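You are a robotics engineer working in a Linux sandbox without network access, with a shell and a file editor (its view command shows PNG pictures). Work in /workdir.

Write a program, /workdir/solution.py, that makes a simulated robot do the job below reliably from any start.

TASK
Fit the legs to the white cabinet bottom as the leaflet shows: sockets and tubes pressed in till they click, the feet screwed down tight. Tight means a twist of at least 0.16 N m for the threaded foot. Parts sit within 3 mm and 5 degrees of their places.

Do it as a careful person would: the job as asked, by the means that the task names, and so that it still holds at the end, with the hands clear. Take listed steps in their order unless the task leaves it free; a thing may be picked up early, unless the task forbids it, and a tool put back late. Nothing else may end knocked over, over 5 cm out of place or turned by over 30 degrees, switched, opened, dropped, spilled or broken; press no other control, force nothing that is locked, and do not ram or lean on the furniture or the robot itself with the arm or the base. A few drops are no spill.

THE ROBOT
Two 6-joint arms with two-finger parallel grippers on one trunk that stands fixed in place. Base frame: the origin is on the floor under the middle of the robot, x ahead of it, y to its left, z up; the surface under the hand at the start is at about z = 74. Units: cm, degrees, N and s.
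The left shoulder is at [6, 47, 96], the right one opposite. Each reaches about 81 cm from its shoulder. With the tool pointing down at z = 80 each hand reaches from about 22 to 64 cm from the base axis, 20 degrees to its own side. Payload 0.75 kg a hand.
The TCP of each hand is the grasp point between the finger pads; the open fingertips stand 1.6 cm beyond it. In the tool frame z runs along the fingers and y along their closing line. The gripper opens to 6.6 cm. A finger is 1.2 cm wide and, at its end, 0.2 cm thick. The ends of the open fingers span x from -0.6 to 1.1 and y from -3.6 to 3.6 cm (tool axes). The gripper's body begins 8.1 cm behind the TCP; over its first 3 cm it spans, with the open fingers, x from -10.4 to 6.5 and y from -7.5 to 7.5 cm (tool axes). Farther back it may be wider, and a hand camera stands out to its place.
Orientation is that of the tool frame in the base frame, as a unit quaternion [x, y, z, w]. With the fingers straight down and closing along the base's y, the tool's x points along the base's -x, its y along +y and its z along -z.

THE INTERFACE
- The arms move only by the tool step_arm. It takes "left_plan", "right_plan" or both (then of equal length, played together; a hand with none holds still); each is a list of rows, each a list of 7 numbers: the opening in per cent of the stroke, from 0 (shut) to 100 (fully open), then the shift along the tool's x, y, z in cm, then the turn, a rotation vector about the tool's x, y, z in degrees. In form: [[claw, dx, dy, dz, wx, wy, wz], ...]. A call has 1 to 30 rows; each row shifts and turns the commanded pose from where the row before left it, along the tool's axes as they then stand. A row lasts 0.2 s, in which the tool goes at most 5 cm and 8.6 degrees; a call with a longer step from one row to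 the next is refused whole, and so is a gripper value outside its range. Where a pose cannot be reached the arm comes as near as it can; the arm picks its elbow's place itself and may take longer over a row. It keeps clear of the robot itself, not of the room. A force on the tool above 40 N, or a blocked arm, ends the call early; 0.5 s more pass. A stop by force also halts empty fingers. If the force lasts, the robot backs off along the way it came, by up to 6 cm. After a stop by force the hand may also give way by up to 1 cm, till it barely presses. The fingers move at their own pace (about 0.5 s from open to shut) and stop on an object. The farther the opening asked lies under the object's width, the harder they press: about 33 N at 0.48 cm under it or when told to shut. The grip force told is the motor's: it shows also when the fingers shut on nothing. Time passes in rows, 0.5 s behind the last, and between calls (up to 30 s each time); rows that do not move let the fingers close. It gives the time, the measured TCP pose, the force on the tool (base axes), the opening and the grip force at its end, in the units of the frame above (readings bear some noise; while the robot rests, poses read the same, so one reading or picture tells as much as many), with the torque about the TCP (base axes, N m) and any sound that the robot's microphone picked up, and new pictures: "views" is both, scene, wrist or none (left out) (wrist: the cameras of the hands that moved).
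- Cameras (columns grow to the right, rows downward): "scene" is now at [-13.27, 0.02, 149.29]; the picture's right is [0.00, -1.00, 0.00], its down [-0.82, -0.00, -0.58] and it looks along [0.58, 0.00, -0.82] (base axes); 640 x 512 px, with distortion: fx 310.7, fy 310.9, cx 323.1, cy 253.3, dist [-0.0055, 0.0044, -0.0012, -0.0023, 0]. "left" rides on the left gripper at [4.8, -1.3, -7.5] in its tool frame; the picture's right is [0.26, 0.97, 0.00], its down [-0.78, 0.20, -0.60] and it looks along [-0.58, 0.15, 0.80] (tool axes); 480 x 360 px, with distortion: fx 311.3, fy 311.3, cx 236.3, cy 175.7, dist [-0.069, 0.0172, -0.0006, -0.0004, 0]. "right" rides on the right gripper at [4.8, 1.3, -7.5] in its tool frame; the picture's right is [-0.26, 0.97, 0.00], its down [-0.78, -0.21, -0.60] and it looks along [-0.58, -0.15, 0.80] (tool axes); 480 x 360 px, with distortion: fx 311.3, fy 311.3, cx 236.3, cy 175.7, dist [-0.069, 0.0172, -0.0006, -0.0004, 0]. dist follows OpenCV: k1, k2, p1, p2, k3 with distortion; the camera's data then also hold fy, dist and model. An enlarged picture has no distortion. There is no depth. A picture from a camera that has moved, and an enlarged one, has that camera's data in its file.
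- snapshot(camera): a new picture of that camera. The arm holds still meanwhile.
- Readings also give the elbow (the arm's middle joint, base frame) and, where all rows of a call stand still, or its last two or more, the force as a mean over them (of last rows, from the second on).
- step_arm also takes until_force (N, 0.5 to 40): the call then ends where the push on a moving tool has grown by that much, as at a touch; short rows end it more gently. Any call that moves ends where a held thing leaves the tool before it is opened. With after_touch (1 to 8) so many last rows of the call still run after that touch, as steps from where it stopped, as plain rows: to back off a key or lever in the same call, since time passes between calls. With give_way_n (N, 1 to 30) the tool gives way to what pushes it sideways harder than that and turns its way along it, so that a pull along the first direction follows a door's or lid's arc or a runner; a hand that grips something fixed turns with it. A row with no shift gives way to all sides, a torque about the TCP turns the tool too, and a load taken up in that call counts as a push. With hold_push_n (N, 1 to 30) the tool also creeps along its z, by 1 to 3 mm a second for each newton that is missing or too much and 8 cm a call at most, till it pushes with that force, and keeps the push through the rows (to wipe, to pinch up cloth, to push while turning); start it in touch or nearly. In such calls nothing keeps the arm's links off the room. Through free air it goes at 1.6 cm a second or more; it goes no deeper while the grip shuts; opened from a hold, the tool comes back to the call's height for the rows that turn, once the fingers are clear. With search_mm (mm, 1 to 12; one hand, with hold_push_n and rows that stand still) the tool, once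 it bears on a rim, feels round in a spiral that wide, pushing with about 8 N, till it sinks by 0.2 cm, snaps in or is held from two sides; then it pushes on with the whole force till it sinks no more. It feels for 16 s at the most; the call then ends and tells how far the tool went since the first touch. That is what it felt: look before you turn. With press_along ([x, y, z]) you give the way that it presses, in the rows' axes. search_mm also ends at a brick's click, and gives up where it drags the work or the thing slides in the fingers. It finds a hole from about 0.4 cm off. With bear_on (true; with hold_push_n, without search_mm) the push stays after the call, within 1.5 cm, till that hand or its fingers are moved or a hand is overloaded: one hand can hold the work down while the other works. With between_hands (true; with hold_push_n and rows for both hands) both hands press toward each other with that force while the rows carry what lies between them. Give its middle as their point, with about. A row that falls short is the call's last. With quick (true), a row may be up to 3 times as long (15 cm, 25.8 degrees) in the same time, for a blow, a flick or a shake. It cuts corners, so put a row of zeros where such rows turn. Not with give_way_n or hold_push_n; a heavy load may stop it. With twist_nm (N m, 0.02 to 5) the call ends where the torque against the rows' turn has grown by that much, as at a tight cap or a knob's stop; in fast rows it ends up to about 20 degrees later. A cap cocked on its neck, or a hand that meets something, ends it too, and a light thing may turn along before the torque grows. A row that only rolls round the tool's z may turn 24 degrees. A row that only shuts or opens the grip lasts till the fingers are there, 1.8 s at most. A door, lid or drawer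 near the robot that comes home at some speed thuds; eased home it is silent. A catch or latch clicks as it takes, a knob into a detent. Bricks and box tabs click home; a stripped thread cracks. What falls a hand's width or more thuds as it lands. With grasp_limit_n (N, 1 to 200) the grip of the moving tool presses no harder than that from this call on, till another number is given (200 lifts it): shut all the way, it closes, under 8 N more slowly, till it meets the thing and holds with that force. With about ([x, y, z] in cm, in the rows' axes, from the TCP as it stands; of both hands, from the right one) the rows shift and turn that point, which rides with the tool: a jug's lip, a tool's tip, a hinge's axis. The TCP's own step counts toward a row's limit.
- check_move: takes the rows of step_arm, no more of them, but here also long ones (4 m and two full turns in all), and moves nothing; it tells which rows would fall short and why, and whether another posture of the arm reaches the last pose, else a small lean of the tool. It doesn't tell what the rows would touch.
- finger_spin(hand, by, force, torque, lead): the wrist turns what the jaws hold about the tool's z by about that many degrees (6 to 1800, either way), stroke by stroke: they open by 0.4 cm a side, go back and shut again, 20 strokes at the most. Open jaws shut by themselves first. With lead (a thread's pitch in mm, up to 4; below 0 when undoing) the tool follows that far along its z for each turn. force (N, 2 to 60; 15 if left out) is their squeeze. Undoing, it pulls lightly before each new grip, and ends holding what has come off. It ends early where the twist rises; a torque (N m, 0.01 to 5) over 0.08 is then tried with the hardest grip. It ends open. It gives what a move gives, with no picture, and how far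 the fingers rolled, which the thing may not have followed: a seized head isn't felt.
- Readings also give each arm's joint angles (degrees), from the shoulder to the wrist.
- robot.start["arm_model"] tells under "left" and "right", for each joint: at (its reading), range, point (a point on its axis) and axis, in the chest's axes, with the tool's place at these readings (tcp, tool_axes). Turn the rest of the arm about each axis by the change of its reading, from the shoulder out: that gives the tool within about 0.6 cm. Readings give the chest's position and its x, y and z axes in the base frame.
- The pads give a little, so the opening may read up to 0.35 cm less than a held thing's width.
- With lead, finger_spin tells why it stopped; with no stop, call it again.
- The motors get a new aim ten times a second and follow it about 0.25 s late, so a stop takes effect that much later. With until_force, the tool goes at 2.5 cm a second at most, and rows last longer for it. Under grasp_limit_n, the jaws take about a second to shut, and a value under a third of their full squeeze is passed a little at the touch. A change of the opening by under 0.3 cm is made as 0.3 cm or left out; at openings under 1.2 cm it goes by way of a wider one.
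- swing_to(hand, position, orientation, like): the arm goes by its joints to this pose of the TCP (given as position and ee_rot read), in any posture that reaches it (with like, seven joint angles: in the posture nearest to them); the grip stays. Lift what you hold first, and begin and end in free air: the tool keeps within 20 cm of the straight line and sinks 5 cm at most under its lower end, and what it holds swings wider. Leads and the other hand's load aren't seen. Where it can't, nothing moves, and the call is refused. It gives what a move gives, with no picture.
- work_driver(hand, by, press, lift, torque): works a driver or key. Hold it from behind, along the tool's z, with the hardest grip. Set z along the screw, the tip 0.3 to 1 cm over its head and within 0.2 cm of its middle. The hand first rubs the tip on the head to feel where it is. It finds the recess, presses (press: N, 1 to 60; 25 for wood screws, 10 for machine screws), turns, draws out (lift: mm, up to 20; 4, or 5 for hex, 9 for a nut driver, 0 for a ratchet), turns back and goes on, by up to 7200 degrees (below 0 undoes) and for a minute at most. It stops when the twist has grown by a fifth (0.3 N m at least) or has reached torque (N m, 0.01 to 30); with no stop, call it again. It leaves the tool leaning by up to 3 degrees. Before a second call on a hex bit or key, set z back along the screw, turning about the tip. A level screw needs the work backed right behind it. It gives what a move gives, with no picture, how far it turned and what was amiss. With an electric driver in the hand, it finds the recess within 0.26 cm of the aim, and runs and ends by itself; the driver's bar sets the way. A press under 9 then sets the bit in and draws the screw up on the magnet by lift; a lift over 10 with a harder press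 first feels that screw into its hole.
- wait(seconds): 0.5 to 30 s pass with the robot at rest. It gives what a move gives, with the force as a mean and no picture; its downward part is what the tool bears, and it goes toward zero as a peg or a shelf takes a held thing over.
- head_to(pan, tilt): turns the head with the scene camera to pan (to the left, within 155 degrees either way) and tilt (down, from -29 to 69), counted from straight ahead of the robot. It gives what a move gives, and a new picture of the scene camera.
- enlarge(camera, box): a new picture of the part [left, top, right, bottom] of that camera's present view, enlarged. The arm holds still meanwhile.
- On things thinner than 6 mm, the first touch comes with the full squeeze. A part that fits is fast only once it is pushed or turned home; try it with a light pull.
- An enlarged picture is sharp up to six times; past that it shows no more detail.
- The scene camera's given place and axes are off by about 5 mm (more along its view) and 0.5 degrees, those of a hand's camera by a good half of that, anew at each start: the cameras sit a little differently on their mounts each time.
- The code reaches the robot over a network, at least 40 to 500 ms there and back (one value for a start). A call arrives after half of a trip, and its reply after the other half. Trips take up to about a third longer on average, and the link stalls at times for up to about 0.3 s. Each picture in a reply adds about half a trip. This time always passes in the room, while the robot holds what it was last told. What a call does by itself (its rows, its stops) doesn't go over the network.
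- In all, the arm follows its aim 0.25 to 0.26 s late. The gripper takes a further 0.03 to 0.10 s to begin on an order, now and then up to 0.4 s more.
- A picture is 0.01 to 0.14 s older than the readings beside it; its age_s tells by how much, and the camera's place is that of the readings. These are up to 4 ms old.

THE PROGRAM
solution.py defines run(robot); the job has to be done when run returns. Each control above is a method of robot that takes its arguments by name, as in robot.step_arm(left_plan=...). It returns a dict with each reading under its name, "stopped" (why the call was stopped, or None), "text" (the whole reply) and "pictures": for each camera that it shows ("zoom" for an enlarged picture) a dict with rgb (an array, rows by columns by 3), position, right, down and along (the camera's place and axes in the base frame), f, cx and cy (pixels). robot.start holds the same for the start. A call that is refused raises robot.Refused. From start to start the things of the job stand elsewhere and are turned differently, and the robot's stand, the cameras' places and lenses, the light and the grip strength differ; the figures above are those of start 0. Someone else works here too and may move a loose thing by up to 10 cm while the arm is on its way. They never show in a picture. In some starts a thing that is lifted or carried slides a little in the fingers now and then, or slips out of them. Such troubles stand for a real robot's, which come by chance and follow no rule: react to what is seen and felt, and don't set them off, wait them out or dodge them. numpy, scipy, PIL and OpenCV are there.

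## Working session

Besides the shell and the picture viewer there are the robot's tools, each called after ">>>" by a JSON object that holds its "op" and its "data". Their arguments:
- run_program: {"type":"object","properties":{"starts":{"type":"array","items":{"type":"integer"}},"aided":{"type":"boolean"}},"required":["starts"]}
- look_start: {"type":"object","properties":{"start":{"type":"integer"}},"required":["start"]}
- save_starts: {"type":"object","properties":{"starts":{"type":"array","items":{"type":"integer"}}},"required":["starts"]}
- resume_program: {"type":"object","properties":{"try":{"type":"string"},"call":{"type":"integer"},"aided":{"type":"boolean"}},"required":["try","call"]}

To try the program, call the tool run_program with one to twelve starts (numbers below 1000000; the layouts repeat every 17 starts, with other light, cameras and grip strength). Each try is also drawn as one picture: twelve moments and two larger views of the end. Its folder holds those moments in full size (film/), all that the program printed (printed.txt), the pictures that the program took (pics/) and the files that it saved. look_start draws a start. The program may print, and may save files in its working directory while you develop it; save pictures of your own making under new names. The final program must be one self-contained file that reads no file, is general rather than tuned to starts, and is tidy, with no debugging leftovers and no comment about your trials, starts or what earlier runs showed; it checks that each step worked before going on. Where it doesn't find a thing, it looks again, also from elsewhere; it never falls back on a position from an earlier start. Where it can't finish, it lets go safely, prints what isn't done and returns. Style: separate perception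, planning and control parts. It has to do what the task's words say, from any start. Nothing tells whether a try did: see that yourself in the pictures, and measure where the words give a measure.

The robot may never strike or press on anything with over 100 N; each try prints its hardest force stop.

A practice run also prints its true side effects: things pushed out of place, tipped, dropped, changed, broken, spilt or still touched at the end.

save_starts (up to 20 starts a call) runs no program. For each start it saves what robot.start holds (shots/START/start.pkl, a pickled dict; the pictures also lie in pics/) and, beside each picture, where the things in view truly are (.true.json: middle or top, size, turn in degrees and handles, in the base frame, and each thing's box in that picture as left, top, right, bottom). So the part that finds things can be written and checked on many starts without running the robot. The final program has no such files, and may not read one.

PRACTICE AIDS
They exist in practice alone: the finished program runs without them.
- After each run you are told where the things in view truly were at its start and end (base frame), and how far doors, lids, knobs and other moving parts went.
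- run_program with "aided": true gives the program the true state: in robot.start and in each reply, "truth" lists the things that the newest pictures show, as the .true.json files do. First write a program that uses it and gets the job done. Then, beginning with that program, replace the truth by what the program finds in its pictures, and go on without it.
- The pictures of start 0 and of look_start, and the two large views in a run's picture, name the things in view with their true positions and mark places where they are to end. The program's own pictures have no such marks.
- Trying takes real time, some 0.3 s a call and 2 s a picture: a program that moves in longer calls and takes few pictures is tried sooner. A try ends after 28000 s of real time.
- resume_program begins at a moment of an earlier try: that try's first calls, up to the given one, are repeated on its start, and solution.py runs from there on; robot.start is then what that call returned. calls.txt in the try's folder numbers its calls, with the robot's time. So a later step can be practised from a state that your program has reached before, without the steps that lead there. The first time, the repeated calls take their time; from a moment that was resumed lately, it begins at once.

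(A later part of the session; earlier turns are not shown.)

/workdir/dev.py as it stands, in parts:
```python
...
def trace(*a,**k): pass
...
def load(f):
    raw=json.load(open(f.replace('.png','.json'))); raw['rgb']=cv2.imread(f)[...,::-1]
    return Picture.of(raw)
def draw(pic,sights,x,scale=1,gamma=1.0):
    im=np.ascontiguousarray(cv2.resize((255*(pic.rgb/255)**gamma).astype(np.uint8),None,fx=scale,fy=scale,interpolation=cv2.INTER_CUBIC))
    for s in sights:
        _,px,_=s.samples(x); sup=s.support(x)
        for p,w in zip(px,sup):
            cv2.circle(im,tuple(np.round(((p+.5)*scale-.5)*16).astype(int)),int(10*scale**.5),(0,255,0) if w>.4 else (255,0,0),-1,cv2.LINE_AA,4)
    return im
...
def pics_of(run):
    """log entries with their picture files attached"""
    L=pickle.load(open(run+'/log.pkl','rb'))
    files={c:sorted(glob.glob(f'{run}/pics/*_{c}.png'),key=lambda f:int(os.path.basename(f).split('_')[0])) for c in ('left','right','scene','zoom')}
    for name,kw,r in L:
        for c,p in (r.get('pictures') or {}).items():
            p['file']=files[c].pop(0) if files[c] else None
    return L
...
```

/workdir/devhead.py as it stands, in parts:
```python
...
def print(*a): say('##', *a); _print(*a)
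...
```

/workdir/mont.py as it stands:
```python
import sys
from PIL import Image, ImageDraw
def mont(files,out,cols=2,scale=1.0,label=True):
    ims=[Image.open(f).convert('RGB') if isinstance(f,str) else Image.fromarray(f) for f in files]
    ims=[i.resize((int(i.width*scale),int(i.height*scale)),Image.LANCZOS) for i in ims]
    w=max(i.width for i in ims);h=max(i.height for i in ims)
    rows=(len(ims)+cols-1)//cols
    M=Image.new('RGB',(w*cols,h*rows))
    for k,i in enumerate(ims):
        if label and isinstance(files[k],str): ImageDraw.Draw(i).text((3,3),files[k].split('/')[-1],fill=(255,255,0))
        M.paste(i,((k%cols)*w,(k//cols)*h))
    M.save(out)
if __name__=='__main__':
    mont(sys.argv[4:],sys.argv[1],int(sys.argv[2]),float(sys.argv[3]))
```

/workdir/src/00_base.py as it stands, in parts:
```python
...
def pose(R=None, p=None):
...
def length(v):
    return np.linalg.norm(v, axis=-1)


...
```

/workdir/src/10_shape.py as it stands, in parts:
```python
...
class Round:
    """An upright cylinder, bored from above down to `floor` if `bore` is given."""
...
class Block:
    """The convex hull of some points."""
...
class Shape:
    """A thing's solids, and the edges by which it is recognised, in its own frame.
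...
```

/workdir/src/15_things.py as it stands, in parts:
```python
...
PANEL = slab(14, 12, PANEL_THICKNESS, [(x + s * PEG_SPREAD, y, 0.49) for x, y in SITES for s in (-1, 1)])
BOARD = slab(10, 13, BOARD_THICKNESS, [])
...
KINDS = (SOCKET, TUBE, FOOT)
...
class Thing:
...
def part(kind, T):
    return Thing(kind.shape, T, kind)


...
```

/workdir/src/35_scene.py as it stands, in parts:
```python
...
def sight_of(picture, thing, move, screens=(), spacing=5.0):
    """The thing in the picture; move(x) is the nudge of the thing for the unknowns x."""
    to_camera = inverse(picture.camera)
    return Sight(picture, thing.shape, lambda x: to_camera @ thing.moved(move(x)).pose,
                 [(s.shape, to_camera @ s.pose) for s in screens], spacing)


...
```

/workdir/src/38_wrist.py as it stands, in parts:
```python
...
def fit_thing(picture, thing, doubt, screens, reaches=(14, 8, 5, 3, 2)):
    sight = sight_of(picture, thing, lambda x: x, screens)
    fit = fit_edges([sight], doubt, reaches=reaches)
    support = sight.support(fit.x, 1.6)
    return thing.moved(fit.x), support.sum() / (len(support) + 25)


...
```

```bash
cd /workdir && cat >> dev.py <<'E'
KN={k.name:k for k in KINDS}
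def thing_of(n,T):
    if isinstance(n,np.ndarray): return Thing(Shape([Block(n)]),T)
    if n in KN: return part(KN[n],T)
    return Thing(BOARD if n=='board' else PANEL,T)
class Run:
    def __init__(s,d):
        d=str(d)
        if not d.startswith('runs'): a,b=d.split(':'); d=f'runs/{int(a):03d}_start{b}'
        s.d=d; s.L=pics_of(d); s.T=pickle.load(open(d+'/trace.pkl','rb'))
    def pic(s,t):
        p=load(list(s.L[t['n']][2]['pictures'].values())[0]['file']); p.camera=t['camera']; return p
    def get(s,n,label=None): return [t for t in s.T if t['n']==n and t['camera'] is not None and label in(None,t['label'])]
    def show(s,n,scale=1,gamma=.6,label=None):
        ts=s.get(n,label); p=s.pic(ts[0]); S=[]
        for t in ts:
            th=[thing_of(*a) for a in t['things']]
            S+=[sight_of(p,a,lambda x:x,[thing_of(*b) for b in t['screens']]+[b for b in th[1:] if b is not a],7) for a in th]
        return draw(p,S,np.zeros(6),scale,gamma)
    def truth(s,n): return s.L[n][2].get('truth',[])
E
cat > show.py <<'E'
from dev import *
ims=[]
for a in sys.argv[3:]:
    if ':' in a: R=Run(a)
    else: ims.append(R.show(int(a),float(sys.argv[2])))
mont(ims,'v/a.png',int(sys.argv[1]))
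E
python3 show.py 3 1.3 20:0 401 409 533 545 584 625; python3 - <<'E'
from dev import *
R=Run('20:0')
for n in (401,409,412,414,417,584,594,604,614,625):
    print(n,[(t['centre'],t['size'],t['yaw']) for t in R.truth(n) if 'foot' in t['name'] and 'board' not in t['name']])
E
```

```text
401 [([50.4, -24.5, 76.6], [4.9, 4.9, 3.0], -88.0), ([46.9, -42.9, 75.5], [4.9, 4.9, 3.0], 140.0), ([41.9, -24.8, 76.6], [4.9, 4.9, 3.0], -88.0), ([55.4, -42.3, 75.5], [4.9, 4.9, 3.0], 112.0)]
409 [([50.4, -24.5, 76.6], [4.9, 4.9, 3.0], -88.0), ([51.4, -5.3, 88.0], [4.9, 4.9, 3.0], 86.0), ([41.9, -24.8, 76.6], [4.9, 4.9, 3.0], -88.0), ([55.4, -42.3, 75.5], [4.9, 4.9, 3.0], 112.0)]
412 [([50.4, -24.5, 76.6], [4.9, 4.9, 3.0], -88.0), ([50.0, -6.7, 86.1], [4.9, 4.9, 3.0], 86.0), ([41.9, -24.8, 76.6], [4.9, 4.9, 3.0], -88.0), ([55.4, -42.3, 75.5], [4.9, 4.9, 3.0], 112.0)]
414 [([50.4, -24.5, 76.6], [4.9, 4.9, 3.0], -88.0), ([50.0, -6.7, 85.5], [4.9, 4.9, 3.0], 87.0), ([41.9, -24.8, 76.6], [4.9, 4.9, 3.0], -88.0), ([55.4, -42.3, 75.5], [4.9, 4.9, 3.0], 112.0)]
417 [([50.4, -24.5, 76.6], [4.9, 4.9, 3.0], -88.0), ([50.0, -6.7, 85.8], [4.9, 4.9, 3.0], 87.0), ([41.9, -24.8, 76.6], [4.9, 4.9, 3.0], -88.0), ([55.4, -42.3, 75.5], [4.9, 4.9, 3.0], 112.0)]
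584 [([50.4, -24.5, 76.6], [4.9, 4.9, 3.0], -88.0), ([46.9, 9.0, 85.5], [4.9, 4.9, 3.0], -139.0), ([41.9, -24.8, 76.6], [4.9, 4.9, 3.0], -88.0), ([55.4, -42.3, 75.5], [4.9, 4.9, 3.0], 112.0)]
594 [([50.4, -24.5, 76.6], [4.9, 4.9, 3.0], -88.0), ([47.1, 9.0, 85.1], [4.9, 4.9, 3.0], -82.0), ([41.9, -24.8, 76.6], [4.9, 4.9, 3.0], -88.0), ([55.4, -42.3, 75.5], [4.9, 4.9, 3.0], 112.0)]
604 [([50.4, -24.5, 76.6], [4.9, 4.9, 3.0], -88.0), ([46.8, 9.1, 84.8], [4.9, 4.9, 3.0], -26.0), ([41.9, -24.8, 76.6], [4.9, 4.9, 3.0], -88.0), ([55.4, -42.3, 75.5], [4.9, 4.9, 3.0], 112.0)]
614 [([50.4, -24.5, 76.6], [4.9, 4.9, 3.0], -88.0), ([46.8, 9.2, 84.4], [4.9, 4.9, 3.0], 30.0), ([41.9, -24.8, 76.6], [4.9, 4.9, 3.0], -88.0), ([55.4, -42.3, 75.5], [4.9, 4.9, 3.0], 112.0)]
625 [([50.4, -24.5, 76.6], [4.9, 4.9, 3.0], -88.0), ([47.1, 9.0, 84.3], [4.9, 4.9, 3.0], -134.0), ([41.9, -24.8, 76.6], [4.9, 4.9, 3.0], -88.0), ([55.4, -42.3, 75.5], [4.9, 4.9, 3.0], 112.0)]
```

View /workdir/v/a.png

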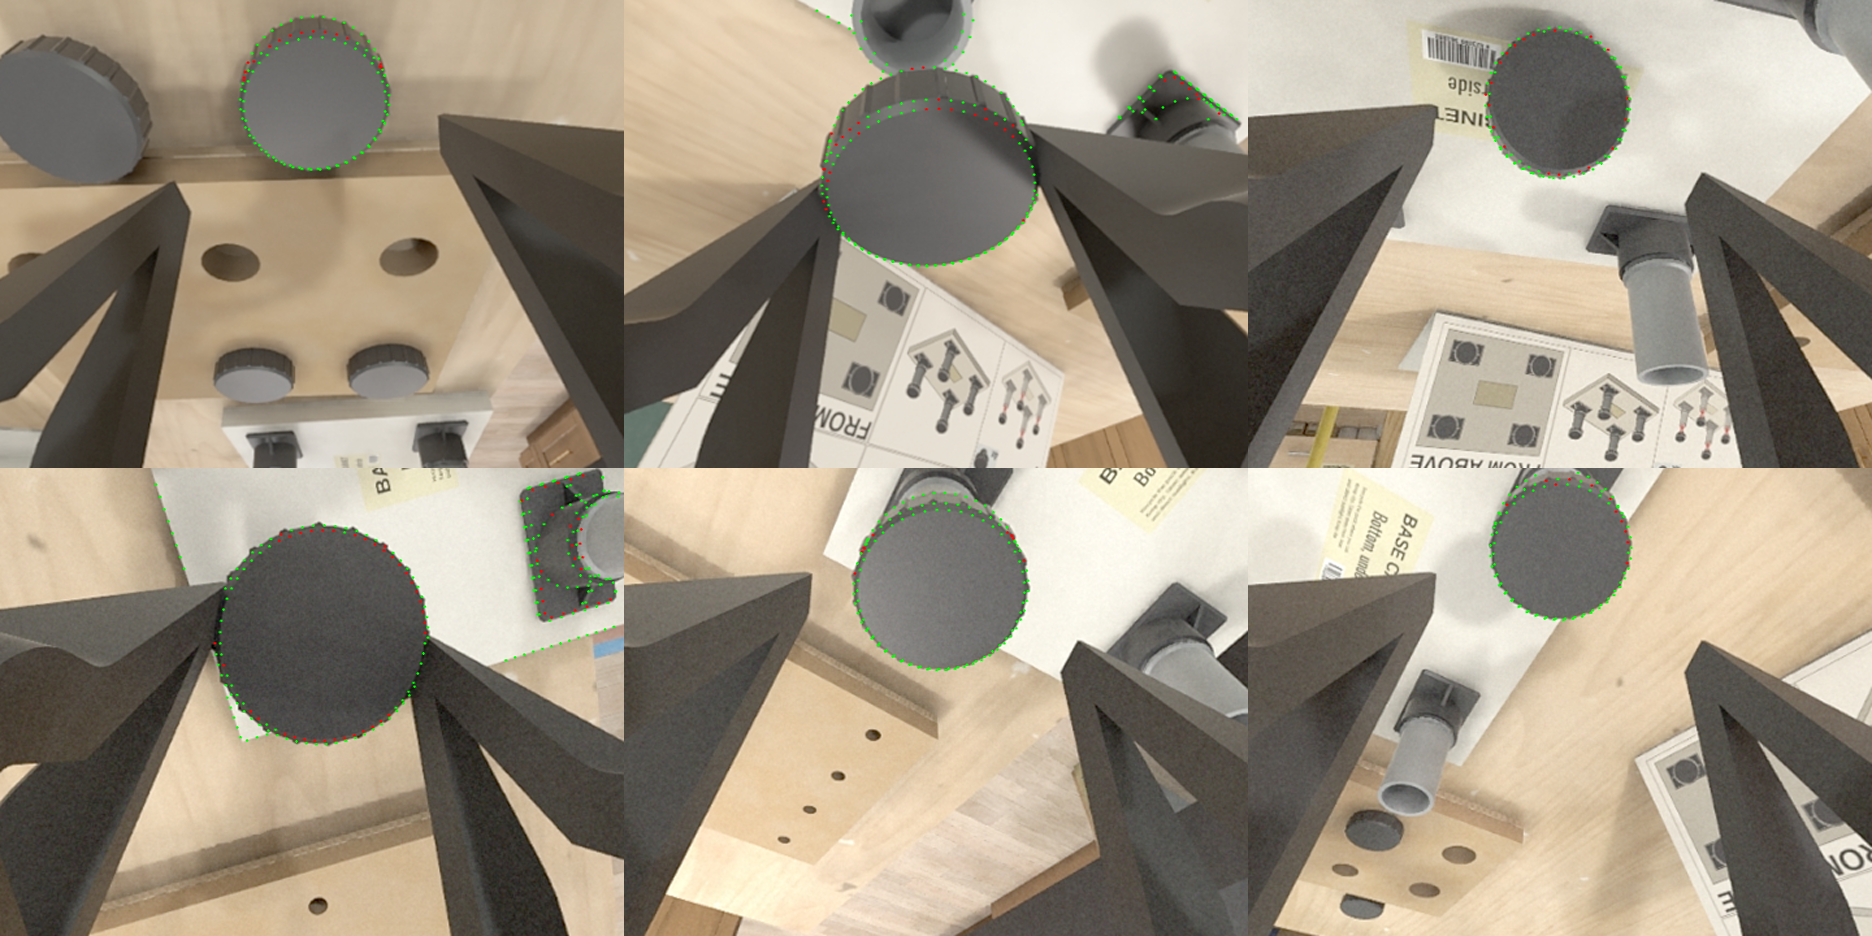

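```bash
cd /workdir && python3 - <<'E'
from dev import *
R=Run('20:0'); ims=[]
for n,b in ((409,(130,30,340,220)),(401,(160,0,320,145))):
    p=R.pic(R.get(n)[0]); c=(255*(p.rgb[b[1]:b[3],b[0]:b[2]]/255)**.55).astype(np.uint8); ims.append(cv2.resize(c,(700,633),interpolation=cv2.INTER_CUBIC))
mont(ims,'v/a.png',2)
def shape(r,rb,h,bev=0):
    rings=[(h,r),(0,rb),(-1.5,1.2)]+([(h-bev,r+bev)] if bev else [])
    return Shape([Round(r+bev,0,h),Round(1.2,-1.5,0)],[],[(0,0,z,x) for z,x in rings],[(0,0,rb,0,h),(0,0,1.2,-1.5,0)])
# known heights
cases=[]
for run in ('20:0','20:1','20:6'):
    R=Run(run)
    for t in R.T:
        if t['label'] in('part','held','height') and t['things'][0][0]=='foot':
            th=thing_of(*t['things'][0]); tr=[k for k in R.truth(t['n']) if k['name']=='threaded foot']
            if not tr: continue
            k=min(tr,key=lambda k:length((th.middle-k['centre'])[:2]))
            cases.append((R.pic(t),th,[thing_of(*b) for b in t['screens']],k['centre'][2],t['label']))
print(len(cases))
cs=[c for c in cases if c[4]!='held']+[c for c in cases if c[4]=='held'][::5]
for r,rb,h in ((2.36,2.42,1.5),(2.4,2.42,1.5),(2.4,2.46,1.5),(2.44,2.46,1.5),(2.4,2.42,1.4),(2.4,2.42,1.6)):
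    out=[]
    for p,th,scr,z,l in cs:
        t=Thing(shape(r,rb,h),th.pose); t2,sc=fit_thing(p,t,[.4]*3+[5]*3,scr,(8,5,3,2)); out.append((sc,t2.pose[2,3]-z,l=='held'))
    o=np.array(out); m=o[:,2]>0
    print(r,rb,h,'free',o[~m,0].mean().round(3),o[~m,1].mean().round(2),o[~m,1].std().round(2),'held',o[m,0].mean().round(3),o[m,1].mean().round(2),o[m,1].std().round(2))
E
```

```text
116
2.36 2.42 1.5 free 0.652 0.54 0.14 held 0.64 0.26 0.12
2.4 2.42 1.5 free 0.653 0.37 0.1 held 0.639 0.16 0.09
2.4 2.46 1.5 free 0.651 0.34 0.12 held 0.635 0.11 0.13
2.44 2.46 1.5 free 0.654 0.18 0.09 held 0.634 0.02 0.09
2.4 2.42 1.4 free 0.654 0.46 0.11 held 0.646 0.26 0.08
2.4 2.42 1.6 free 0.65 0.28 0.11 held 0.64 0.05 0.1
```

View /workdir/v/a.png

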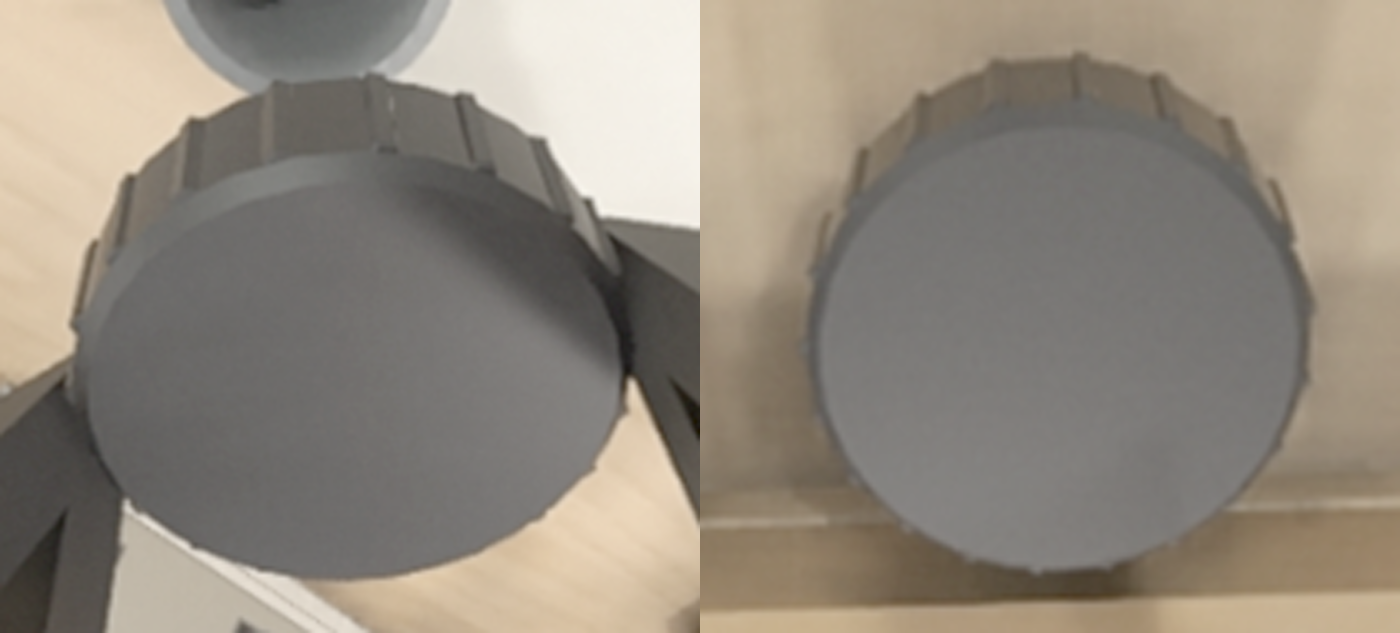

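```bash
cd /workdir && python3 - <<'E'
from dev import *
def shape(r,rt,h,hs):
    return Shape([Round(r,0,hs),Round(rt,0,h),Round(1.2,-1.5,0)],[],[(0,0,z,x) for z,x in ((h,rt),(hs,r),(0,r),(-1.5,1.2))],[(0,0,r,0,hs),(0,0,1.2,-1.5,0)])
cases=[]
for run in ('20:0','20:1','20:6'):
    R=Run(run)
    for t in R.T:
        if t['label'] in('part','held','height') and t['things'][0][0]=='foot':
            th=thing_of(*t['things'][0]); tr=[k for k in R.truth(t['n']) if k['name']=='threaded foot']
            if not tr: continue
            k=min(tr,key=lambda k:length((th.middle-k['centre'])[:2]))
            cases.append((R.pic(t),th,[thing_of(*b) for b in t['screens']],k['centre'][2],t['label']))
cs=[c for c in cases if c[4]!='held']+[c for c in cases if c[4]=='held'][::5]
for a in ((2.42,2.3,1.45,1.33),(2.47,2.35,1.5,1.35),(2.47,2.35,1.5,1.3),(2.5,2.35,1.5,1.35),(2.5,2.35,1.5,1.3),(2.5,2.38,1.5,1.35),(2.5,2.4,1.5,1.4),(2.5,2.3,1.5,1.3),(2.47,2.32,1.5,1.35),(2.53,2.38,1.5,1.35)):
    out=[]
    for p,th,scr,z,l in cs:
        t=Thing(shape(*a),th.pose); t2,sc=fit_thing(p,t,[.4]*3+[5]*3,scr,(8,5,3,2)); out.append((sc,t2.pose[2,3]-z,l=='held'))
    o=np.array(out); m=o[:,2]>0
    print(a,'free',o[~m,0].mean().round(3),o[~m,1].mean().round(2),o[~m,1].std().round(2),'held',o[m,0].mean().round(3),o[m,1].mean().round(2),o[m,1].std().round(2))
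E
echo; grep -n -B22 -A3 "did not get hold" runs/020_start1/dev.txt | cut -c1-150 | tail -14; awk '/socket 3 clicked/{c=1} c' runs/020_start3/dev.txt | cut -c1-150 | grep -v "held\|panel 0.[678]"
```

```text
(2.42, 2.3, 1.45, 1.33) free 0.642 0.52 0.09 held 0.65 0.29 0.07
(2.47, 2.35, 1.5, 1.35) free 0.653 0.26 0.09 held 0.657 0.11 0.07
(2.47, 2.35, 1.5, 1.3) free 0.668 0.31 0.09 held 0.66 0.15 0.09
(2.5, 2.35, 1.5, 1.35) free 0.631 0.11 0.07 held 0.654 0.02 0.04
(2.5, 2.35, 1.5, 1.3) free 0.645 0.14 0.07 held 0.657 0.06 0.06
(2.5, 2.38, 1.5, 1.35) free 0.655 0.12 0.08 held 0.654 0.02 0.06
(2.5, 2.4, 1.5, 1.4) free 0.655 0.08 0.08 held 0.63 0.01 0.08
(2.5, 2.3, 1.5, 1.3) free 0.601 0.14 0.05 held 0.602 0.13 0.07
(2.47, 2.32, 1.5, 1.35) free 0.629 0.25 0.07 held 0.654 0.12 0.05
(2.53, 2.38, 1.5, 1.35) free 0.63 -0.02 0.1 held 0.652 -0.07 0.04

147- 237    429    height 0.72 miss [ 0.01 -0.01  0.05] tilt 0.2
148- 242    435    slab 1.81 moved [-0.01  0.02 -0.06  0.17  0.04  0.02]
149- 242    435 tube at [36.31 14.23 75.88] tilt 93 to (9.0, -7.8) by left cost 19.1
150- 245    449    part 0.70 at [36.3  14.18 75.72] tilt 92 off [-0.02 -0.05 -0.17]
151- 245    449    pick cost 21.6 lean 35 roll [ 0.12 -0.74  0.  ] opening 4.2
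152- 250    456    straddle [-0.03 -0.09  0.13 -0.29 -0.16 -0.17]
153- 251    458    rolled [ 0.25 -1.1   0.16 -0.31 -0.25  0.44] wanted [ 0.12 -0.74  0.  ]
154- 256    464    part 0.71 at [36.57 13.23 75.73] tilt 92 off [ 0.15 -0.21  0.02]
155- 256    464    pick cost 19.3 lean 35 roll [-0.  0. -0.] opening 4.2
156- 258    468    at grasp [ 0.37 -0.01  0.48 -0.28 -0.48  0.22] F [ 15.7 -11.   -0.5]
157: 260    471 ## the left hand did not get hold of the tube
158- 265    478    slab 1.81 moved [0. 0. 0. 0. 0. 0.]
159- 265    478 tube at [ 46.13 -22.77  75.9 ] tilt 93 to (9.0, -7.8) by right cost 21.9
160- 268    492    part 0.73 at [ 46.2  -22.87  75.77] tilt 92 off [ 0.07 -0.1  -0.12]
 164    317 ## socket 3 clicked home
 169    323    height 0.75 miss [-0.01 -0.03  0.02] tilt 0.2
 174    330    slab 1.88 moved [ 0.01 -0.05  0.01 -0.17  0.    0.04]
 174    330 socket at [59.97 22.54 75.91] tilt 32 to (-9.0, -7.8) by left cost 7.0
 177    348    part 0.79 at [60.04 22.58 75.84] tilt 31 off [ 0.07  0.04 -0.07]
 177    348    pick cost 7.1 lean 30 roll [0. 0. 0.] opening 6.0
 179    351    at grasp [-0.04 -0.26 -0.12  0.01  0.05  0.05] F [-14.7  10.4   3. ]
 186    362    place (-9.0, -7.8) cost 6.3
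 189    365    hover [ 0.13 -0.08  2.47] [-0.32 -0.21  0.33] bias [-0.1   0.07  0.  ]
 190    367    near [ 0.03 -0.08  2.46]
 191    369    probe [ 0.   -0.08  2.42] F [-1.8  2.3  1.5]
 194    373    hover [ 0.16 -0.33  4.14] [-1.13 -0.26  0.58] bias [-0.21  0.36  0.  ]
 195    375    near [-0.01 -0.09  3.73]
 196    378    probe [ 0.05 -0.1   2.94] F [ 0.3 -2.5  1.8]
 199    382    hover [-0.09 -0.01  4.16] [-1.15  0.02  0.24] bias [-0.18  0.43  0.  ]
 200    384    near [-0.03  0.01  3.89]
 201    388    probe [-0.13  0.22  2.49] F [-2.4  8.1  2.5]
 204    392    hover [0.1  0.02 4.07] [-0.95 -0.09  0.51] bias [-0.2   0.32  0.  ]
 205    394    near [ 0.02 -0.    3.69]
 206    397    probe [ 0.05 -0.11  3.02] F [ 1.4 -3.1  3.2]
 209    401    hover [0.05 0.   4.16] [-1.04 -0.17  0.52] bias [-0.25  0.41  0.  ]
 210    403    near [-0.08  0.09  3.59]
 211    406    probe [-0.03 -0.09  2.9 ] F [ 0.2 -1.8  3.5]
 214    410    hover [-0.09  0.12  4.04] [-1.06  0.12  0.42] bias [-0.21  0.39  0.  ]
 215    412    near [-0.17  0.35  3.33]
 216    415    probe [-0.06  0.14  2.66] F [-2.3  3.9  2.6]
 219    419    hover [ 0.18 -0.05  4.04] [-1.28 -0.21  0.26] bias [-0.3   0.38  0.  ]
 220    421    near [-0.06 -0.03  3.63]
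 221    424    probe [-0.16 -0.16  2.96] F [ 0.7 -3.6  2.4]
 224    428    hover [ 0.   -0.    4.05] [-1.03  0.08  0.42] bias [-0.22  0.46  0.  ]
 225    431    near [-0.01  0.03  3.9 ]
 226    434    probe [ 0.04 -0.02  2.96] F [ 0.7 -2.3  2.2]
 227    435 ## the socket did not go in
 231    444    put [ 0.2  -0.16  1.91 -1.14  0.12  0.53] F [ 2.7 -1.7  2.9]
 239    456    slab 1.88 moved [ 0.01 -0.04  0.   -0.   -0.   -0.04]
 239    456 socket at [59.97 11.83 75.99] tilt 1 to (-9.0, -7.8) by left cost 3.1
 241    472    part 0.72 at [60.04 11.86 75.93] tilt 0 off [ 0.06  0.04 -0.06]
 241    472    pick cost 3.1 lean 20 roll [0. 0. 0.] opening 6.0
 243    476    at grasp [ 0.06 -0.04  0.08  0.19 -0.13 -0.01] F [-16.   10.8   2.4]
 250    486    place (-9.0, -7.8) cost 2.7
 253    489    hover [ 0.02 -0.13  1.67] [ 0.05 -0.12  0.27] bias [0.01 0.12 0.  ]
 254    490    near [-0.03 -0.04  1.47]
 255    492    probe [0.06 0.04 0.54] F [ 1.  -4.8  4.6]
 256    493    in [0.06 0.07 0.36] F [-1.   0.1  3.3]
 257    494    press 6 [-0.26  0.32  2.66] F [0.4 0.5 3. ]
 258    494    press 12 [-0.27  0.31  2.65] F [-0.3 -0.3  3.1]
 259    495    press 17 [-0.27  0.31  2.64] F [-0.2 -0.6  3. ]
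 260    496    press 21 [-0.27  0.32  2.62] F [ 0.5 -0.4  2.3]
 261    497    press 25 [-0.28  0.32  2.61] F [-0.7 -0.2  2.6]
 262    498    press 28 [-0.26  0.33  2.59] F [-0.7  0.9  2.4]
 263    498    press 31 [-0.27  0.34  2.56] F [-0.9  0.3  2.5]
 264    499    press 34 [-0.27  0.34  2.55] F [-0.5 -1.1  2.2]
 265    500    press 37 [-0.26  0.33  2.53] F [0.  0.3 3.8]
 266    501    press 40 [-0.28  0.33  2.53] F [-0.3  0.2  4.1]
 267    502    press 44 [-0.28  0.33  2.53] F [-0.2 -1.   3.7]
 272    509    panel 0.51 moved [ 0.79 -0.82  0.03 -0.01 -0.06  1.41]
 273    511    height 0.21 miss [-0.09 -0.34  1.28] tilt 0.6
 279    521    slab 1.80 moved [-0.   -0.02 -0.02  0.01  0.06 -0.01]
 284    539    panel 0.43 moved [-0.28 -0.15  0.03  0.16 -0.31  0.55]
 286    543    ! None stopped in row 5 (right hand): the force on the tool passed its limit at 49 N (the readings are from after the stop); the comman
 286    543 ## the right arm was stopped: stopped in row 5 (right hand): the force on the tool passed its limit at 49 N (the readings are from after t
 291    550    slab 1.81 moved [ 0.36  0.07 -0.1  -0.16  0.31 -0.54]
 293    565    panel 0.42 moved [ 0.17 -0.21 -0.06  0.27  0.09  0.9 ]
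 295    569    at grasp [ 0.   -0.02  0.04 -0.09  0.05  0.04] F [1.9 2.6 3. ]
 297    572    press 6 [0.18 0.02 2.48] F [-0.6  2.5 11.4]
 298    572    press 12 [0.17 0.01 2.46] F [-1.1 -0.1 15.5]
 299    574    press 17 [0.17 0.01 2.46] F [-1.4 -0.3 19. ]
 300    575    press 21 [0.16 0.02 2.46] F [ 2.   4.1 23.2]
 301    576    press 25 [0.16 0.03 2.46] F [ 1.1  3.1 26.2]
 302    577    press 28 [0.16 0.03 2.45] F [ 1.9  4.9 29.3]
 303    578    press 31 [0.16 0.02 2.45] F [ 2.   6.3 32.1]
 304    579    press 34 [0.16 0.03 2.43] F [ 5.6 11.8 36.5]
 305    580    ! None stopped in row 2 (right hand): the force on the tool passed its limit at 41 N (the readings are from after the stop); the comman
 305    580    press 37 [ 0.16 -0.02  2.47] F [-4.  -6.9 -0.2]
 310    586    panel 0.47 moved [-0.57  0.25  0.28 -0.24 -0.15 -1.06]
 311    588    height 0.15 miss [-0.15 -0.18 -0.14] tilt 1.3
 316    594    slab 1.83 moved [ 0.38 -0.02 -0.23 -0.03  0.05  0.17]
 318    612    panel 0.44 moved [-0.39  0.01  0.01  0.2  -0.46  0.14]
 320    616    at grasp [-0.06  0.03 -0.01 -0.16  0.2   0.07] F [1.7 1.1 2.3]
 323    621 ## the right hand did not get hold of the socket
 328    627    slab 1.81 moved [ 0.41 -0.02 -0.1  -0.2   0.46 -0.15]
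 330    644    panel 0.45 moved [-0.4   0.01  0.05  0.07 -0.3   0.05]
 332    647    at grasp [-0.02  0.01 -0.02  0.1   0.16 -0.01] F [1.7 2.8 3.4]
 335    652 ## the right hand did not get hold of the socket
 335    652 ## too many setbacks
 335    652 ## real 1004 sim 652.4
```

```bash
cd /workdir && ls -la . src runs | head -100 && wc -l src/*
```

```text
.:
total 21204
drwxr-xr-x 10 agent agent     4096 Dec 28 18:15 .
drwxr-xr-x 22 root  root      4096 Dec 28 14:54 ..
-rw-r--r--  1 agent agent 20433832 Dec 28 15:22 V.pkl
-rw-r--r--  1 agent agent      795 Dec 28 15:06 an1.py
-rw-r--r--  1 agent agent     1697 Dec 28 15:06 an2.py
-rw-r--r--  1 agent agent     1294 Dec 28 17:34 an3.py
-rw-r--r--  1 agent agent      614 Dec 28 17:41 build.py
-rw-r--r--  1 agent agent  1009895 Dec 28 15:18 cal1.pkl
-rw-r--r--  1 agent agent     2197 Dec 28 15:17 cal1.py
-rw-r--r--  1 agent agent     2263 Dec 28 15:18 cal2.py
-rw-r--r--  1 agent agent     2137 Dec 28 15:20 cals.pkl
-rw-r--r--  1 agent agent     5359 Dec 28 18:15 dev.py
-rw-r--r--  1 agent agent     1385 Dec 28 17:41 devhead.py
-rw-r--r--  1 agent agent      678 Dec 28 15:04 devlog.py
-rw-r--r--  1 agent agent     1149 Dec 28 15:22 dims.py
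-rw-r--r--  1 agent agent     3130 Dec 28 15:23 dims2.py
drwxr-xr-x  2 agent agent     4096 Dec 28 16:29 exp
-rw-r--r--  1 agent agent     4185 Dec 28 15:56 exphead.py
-rw-r--r--  1 agent agent     2618 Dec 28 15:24 fr1.py
-rw-r--r--  1 agent agent     1070 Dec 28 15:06 kin.py
-rw-r--r--  1 agent agent      818 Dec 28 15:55 lay.py
-rw-r--r--  1 agent agent      978 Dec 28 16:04 lay2.py
-rw-r--r--  1 agent agent      718 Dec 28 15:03 mont.py
-rw-r--r--  1 agent agent     2086 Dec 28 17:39 o1.txt
-rw-r--r--  1 agent agent     1881 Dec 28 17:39 o2.txt
drwxr-xr-x  4 agent agent     4096 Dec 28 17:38 old
drwxr-xr-x  2 agent agent     4096 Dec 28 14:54 pics
drwxr-xr-x 60 agent agent     4096 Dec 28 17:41 runs
drwxr-xr-x 19 agent agent     4096 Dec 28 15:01 shots
-rw-r--r--  1 agent agent      167 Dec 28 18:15 show.py
-rw-r--r--  1 agent agent   109915 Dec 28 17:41 solution.py
drwxr-xr-x  2 agent agent     4096 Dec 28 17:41 src
-rw-r--r--  1 agent agent     2046 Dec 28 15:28 st1.py
-rw-r--r--  1 agent agent      939 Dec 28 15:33 st2.py
drwxr-xr-x  3 agent agent     4096 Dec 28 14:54 start0
-rw-r--r--  1 agent agent     1303 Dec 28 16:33 t.py
-rw-r--r--  1 agent agent     2020 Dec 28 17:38 t2.py
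-rw-r--r--  1 agent agent      814 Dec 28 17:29 t3.py
drwxr-xr-x  2 agent agent     4096 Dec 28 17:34 v

runs:
total 240
drwxr-xr-x 60 agent agent 4096 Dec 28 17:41 .
drwxr-xr-x 10 agent agent 4096 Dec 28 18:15 ..
drwxr-xr-x  3 agent agent 4096 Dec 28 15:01 002_start1
drwxr-xr-x  4 agent agent 4096 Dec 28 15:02 003_start0
drwxr-xr-x  4 agent agent 4096 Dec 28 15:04 004_start15
drwxr-xr-x  4 agent agent 4096 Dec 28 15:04 004_start3
drwxr-xr-x  4 agent agent 4096 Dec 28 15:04 004_start6
drwxr-xr-x  4 agent agent 4096 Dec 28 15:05 005_start0
drwxr-xr-x  4 agent agent 4096 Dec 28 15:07 006_start0
drwxr-xr-x  4 agent agent 4096 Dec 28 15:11 007_start0
drwxr-xr-x  4 agent agent 4096 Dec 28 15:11 007_start14
drwxr-xr-x  4 agent agent 4096 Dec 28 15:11 007_start17
drwxr-xr-x  4 agent agent 4096 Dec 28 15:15 008_start0
drwxr-xr-x  4 agent agent 4096 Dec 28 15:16 008_start14
drwxr-xr-x  4 agent agent 4096 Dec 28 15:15 008_start17
drwxr-xr-x  4 agent agent 4096 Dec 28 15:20 009_start0
drwxr-xr-x  4 agent agent 4096 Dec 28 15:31 010_start0
drwxr-xr-x  4 agent agent 4096 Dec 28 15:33 011_start0
drwxr-xr-x  4 agent agent 4096 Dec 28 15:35 012_start0
drwxr-xr-x  4 agent agent 4096 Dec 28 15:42 013_start0
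drwxr-xr-x  4 agent agent 4096 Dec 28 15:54 014_start0
drwxr-xr-x  4 agent agent 4096 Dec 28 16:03 015_start0
drwxr-xr-x  4 agent agent 4096 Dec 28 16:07 016_start17
drwxr-xr-x  4 agent agent 4096 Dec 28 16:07 016_start18
drwxr-xr-x  4 agent agent 4096 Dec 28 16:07 016_start19
drwxr-xr-x  4 agent agent 4096 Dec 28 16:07 016_start20
drwxr-xr-x  4 agent agent 4096 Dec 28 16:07 016_start21
drwxr-xr-x  4 agent agent 4096 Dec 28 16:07 016_start22
drwxr-xr-x  4 agent agent 4096 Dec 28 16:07 016_start23
drwxr-xr-x  4 agent agent 4096 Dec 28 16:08 016_start24
drwxr-xr-x  4 agent agent 4096 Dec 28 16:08 016_start25
drwxr-xr-x  4 agent agent 4096 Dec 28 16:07 016_start26
drwxr-xr-x  4 agent agent 4096 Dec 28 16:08 016_start27
drwxr-xr-x  4 agent agent 4096 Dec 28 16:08 016_start28
drwxr-xr-x  4 agent agent 4096 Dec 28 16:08 017_start29
drwxr-xr-x  4 agent agent 4096 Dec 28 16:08 017_start30
drwxr-xr-x  4 agent agent 4096 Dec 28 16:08 017_start31
drwxr-xr-x  4 agent agent 4096 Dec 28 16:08 017_start32
drwxr-xr-x  4 agent agent 4096 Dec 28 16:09 017_start33
drwxr-xr-x  4 agent agent 4096 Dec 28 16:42 018_start34
drwxr-xr-x  4 agent agent 4096 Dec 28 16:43 018_start35
drwxr-xr-x  4 agent agent 4096 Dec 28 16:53 018_start36
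drwxr-xr-x  4 agent agent 4096 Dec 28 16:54 018_start37
drwxr-xr-x  4 agent agent 4096 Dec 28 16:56 018_start38
drwxr-xr-x  4 agent agent 4096 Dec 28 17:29 018_start39
drwxr-xr-x  4 agent agent 4096 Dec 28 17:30 018_start40
drwxr-xr-x  4 agent agent 4096 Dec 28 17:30 018_start41
drwxr-xr-x  4 agent agent 4096 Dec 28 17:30 018_start42
drwxr-xr-x  4 agent agent 4096 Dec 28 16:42 019_start43
drwxr-xr-x  4 agent agent 4096 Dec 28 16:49 019_start44
drwxr-xr-x  4 agent agent 4096 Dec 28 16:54 019_start45
drwxr-xr-x  4 agent agent 4096 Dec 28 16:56 019_start46
drwxr-xr-x  4 agent agent 4096 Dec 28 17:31 019_start47
drwxr-xr-x  4 agent agent 4096 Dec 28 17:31 019_start48
drwxr-xr-x  4 agent agent 4096 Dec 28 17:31 019_start49
drwxr-xr-x  4 agent agent 4096 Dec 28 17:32 019_start50
   159 src/00_base.py
   118 src/10_shape.py
   178 src/15_things.py
    46 src/17_hand.py
   187 src/20_fit.py
    41 src/30_calib.py
   172 src/35_scene.py
   115 src/36_parts.py
    82 src/38_wrist.py
   130 src/39_eyes.py
   376 src/40_plan.py
   140 src/50_arm.py
   285 src/60_moves.py
   170 src/70_job.py
  2199 total
```

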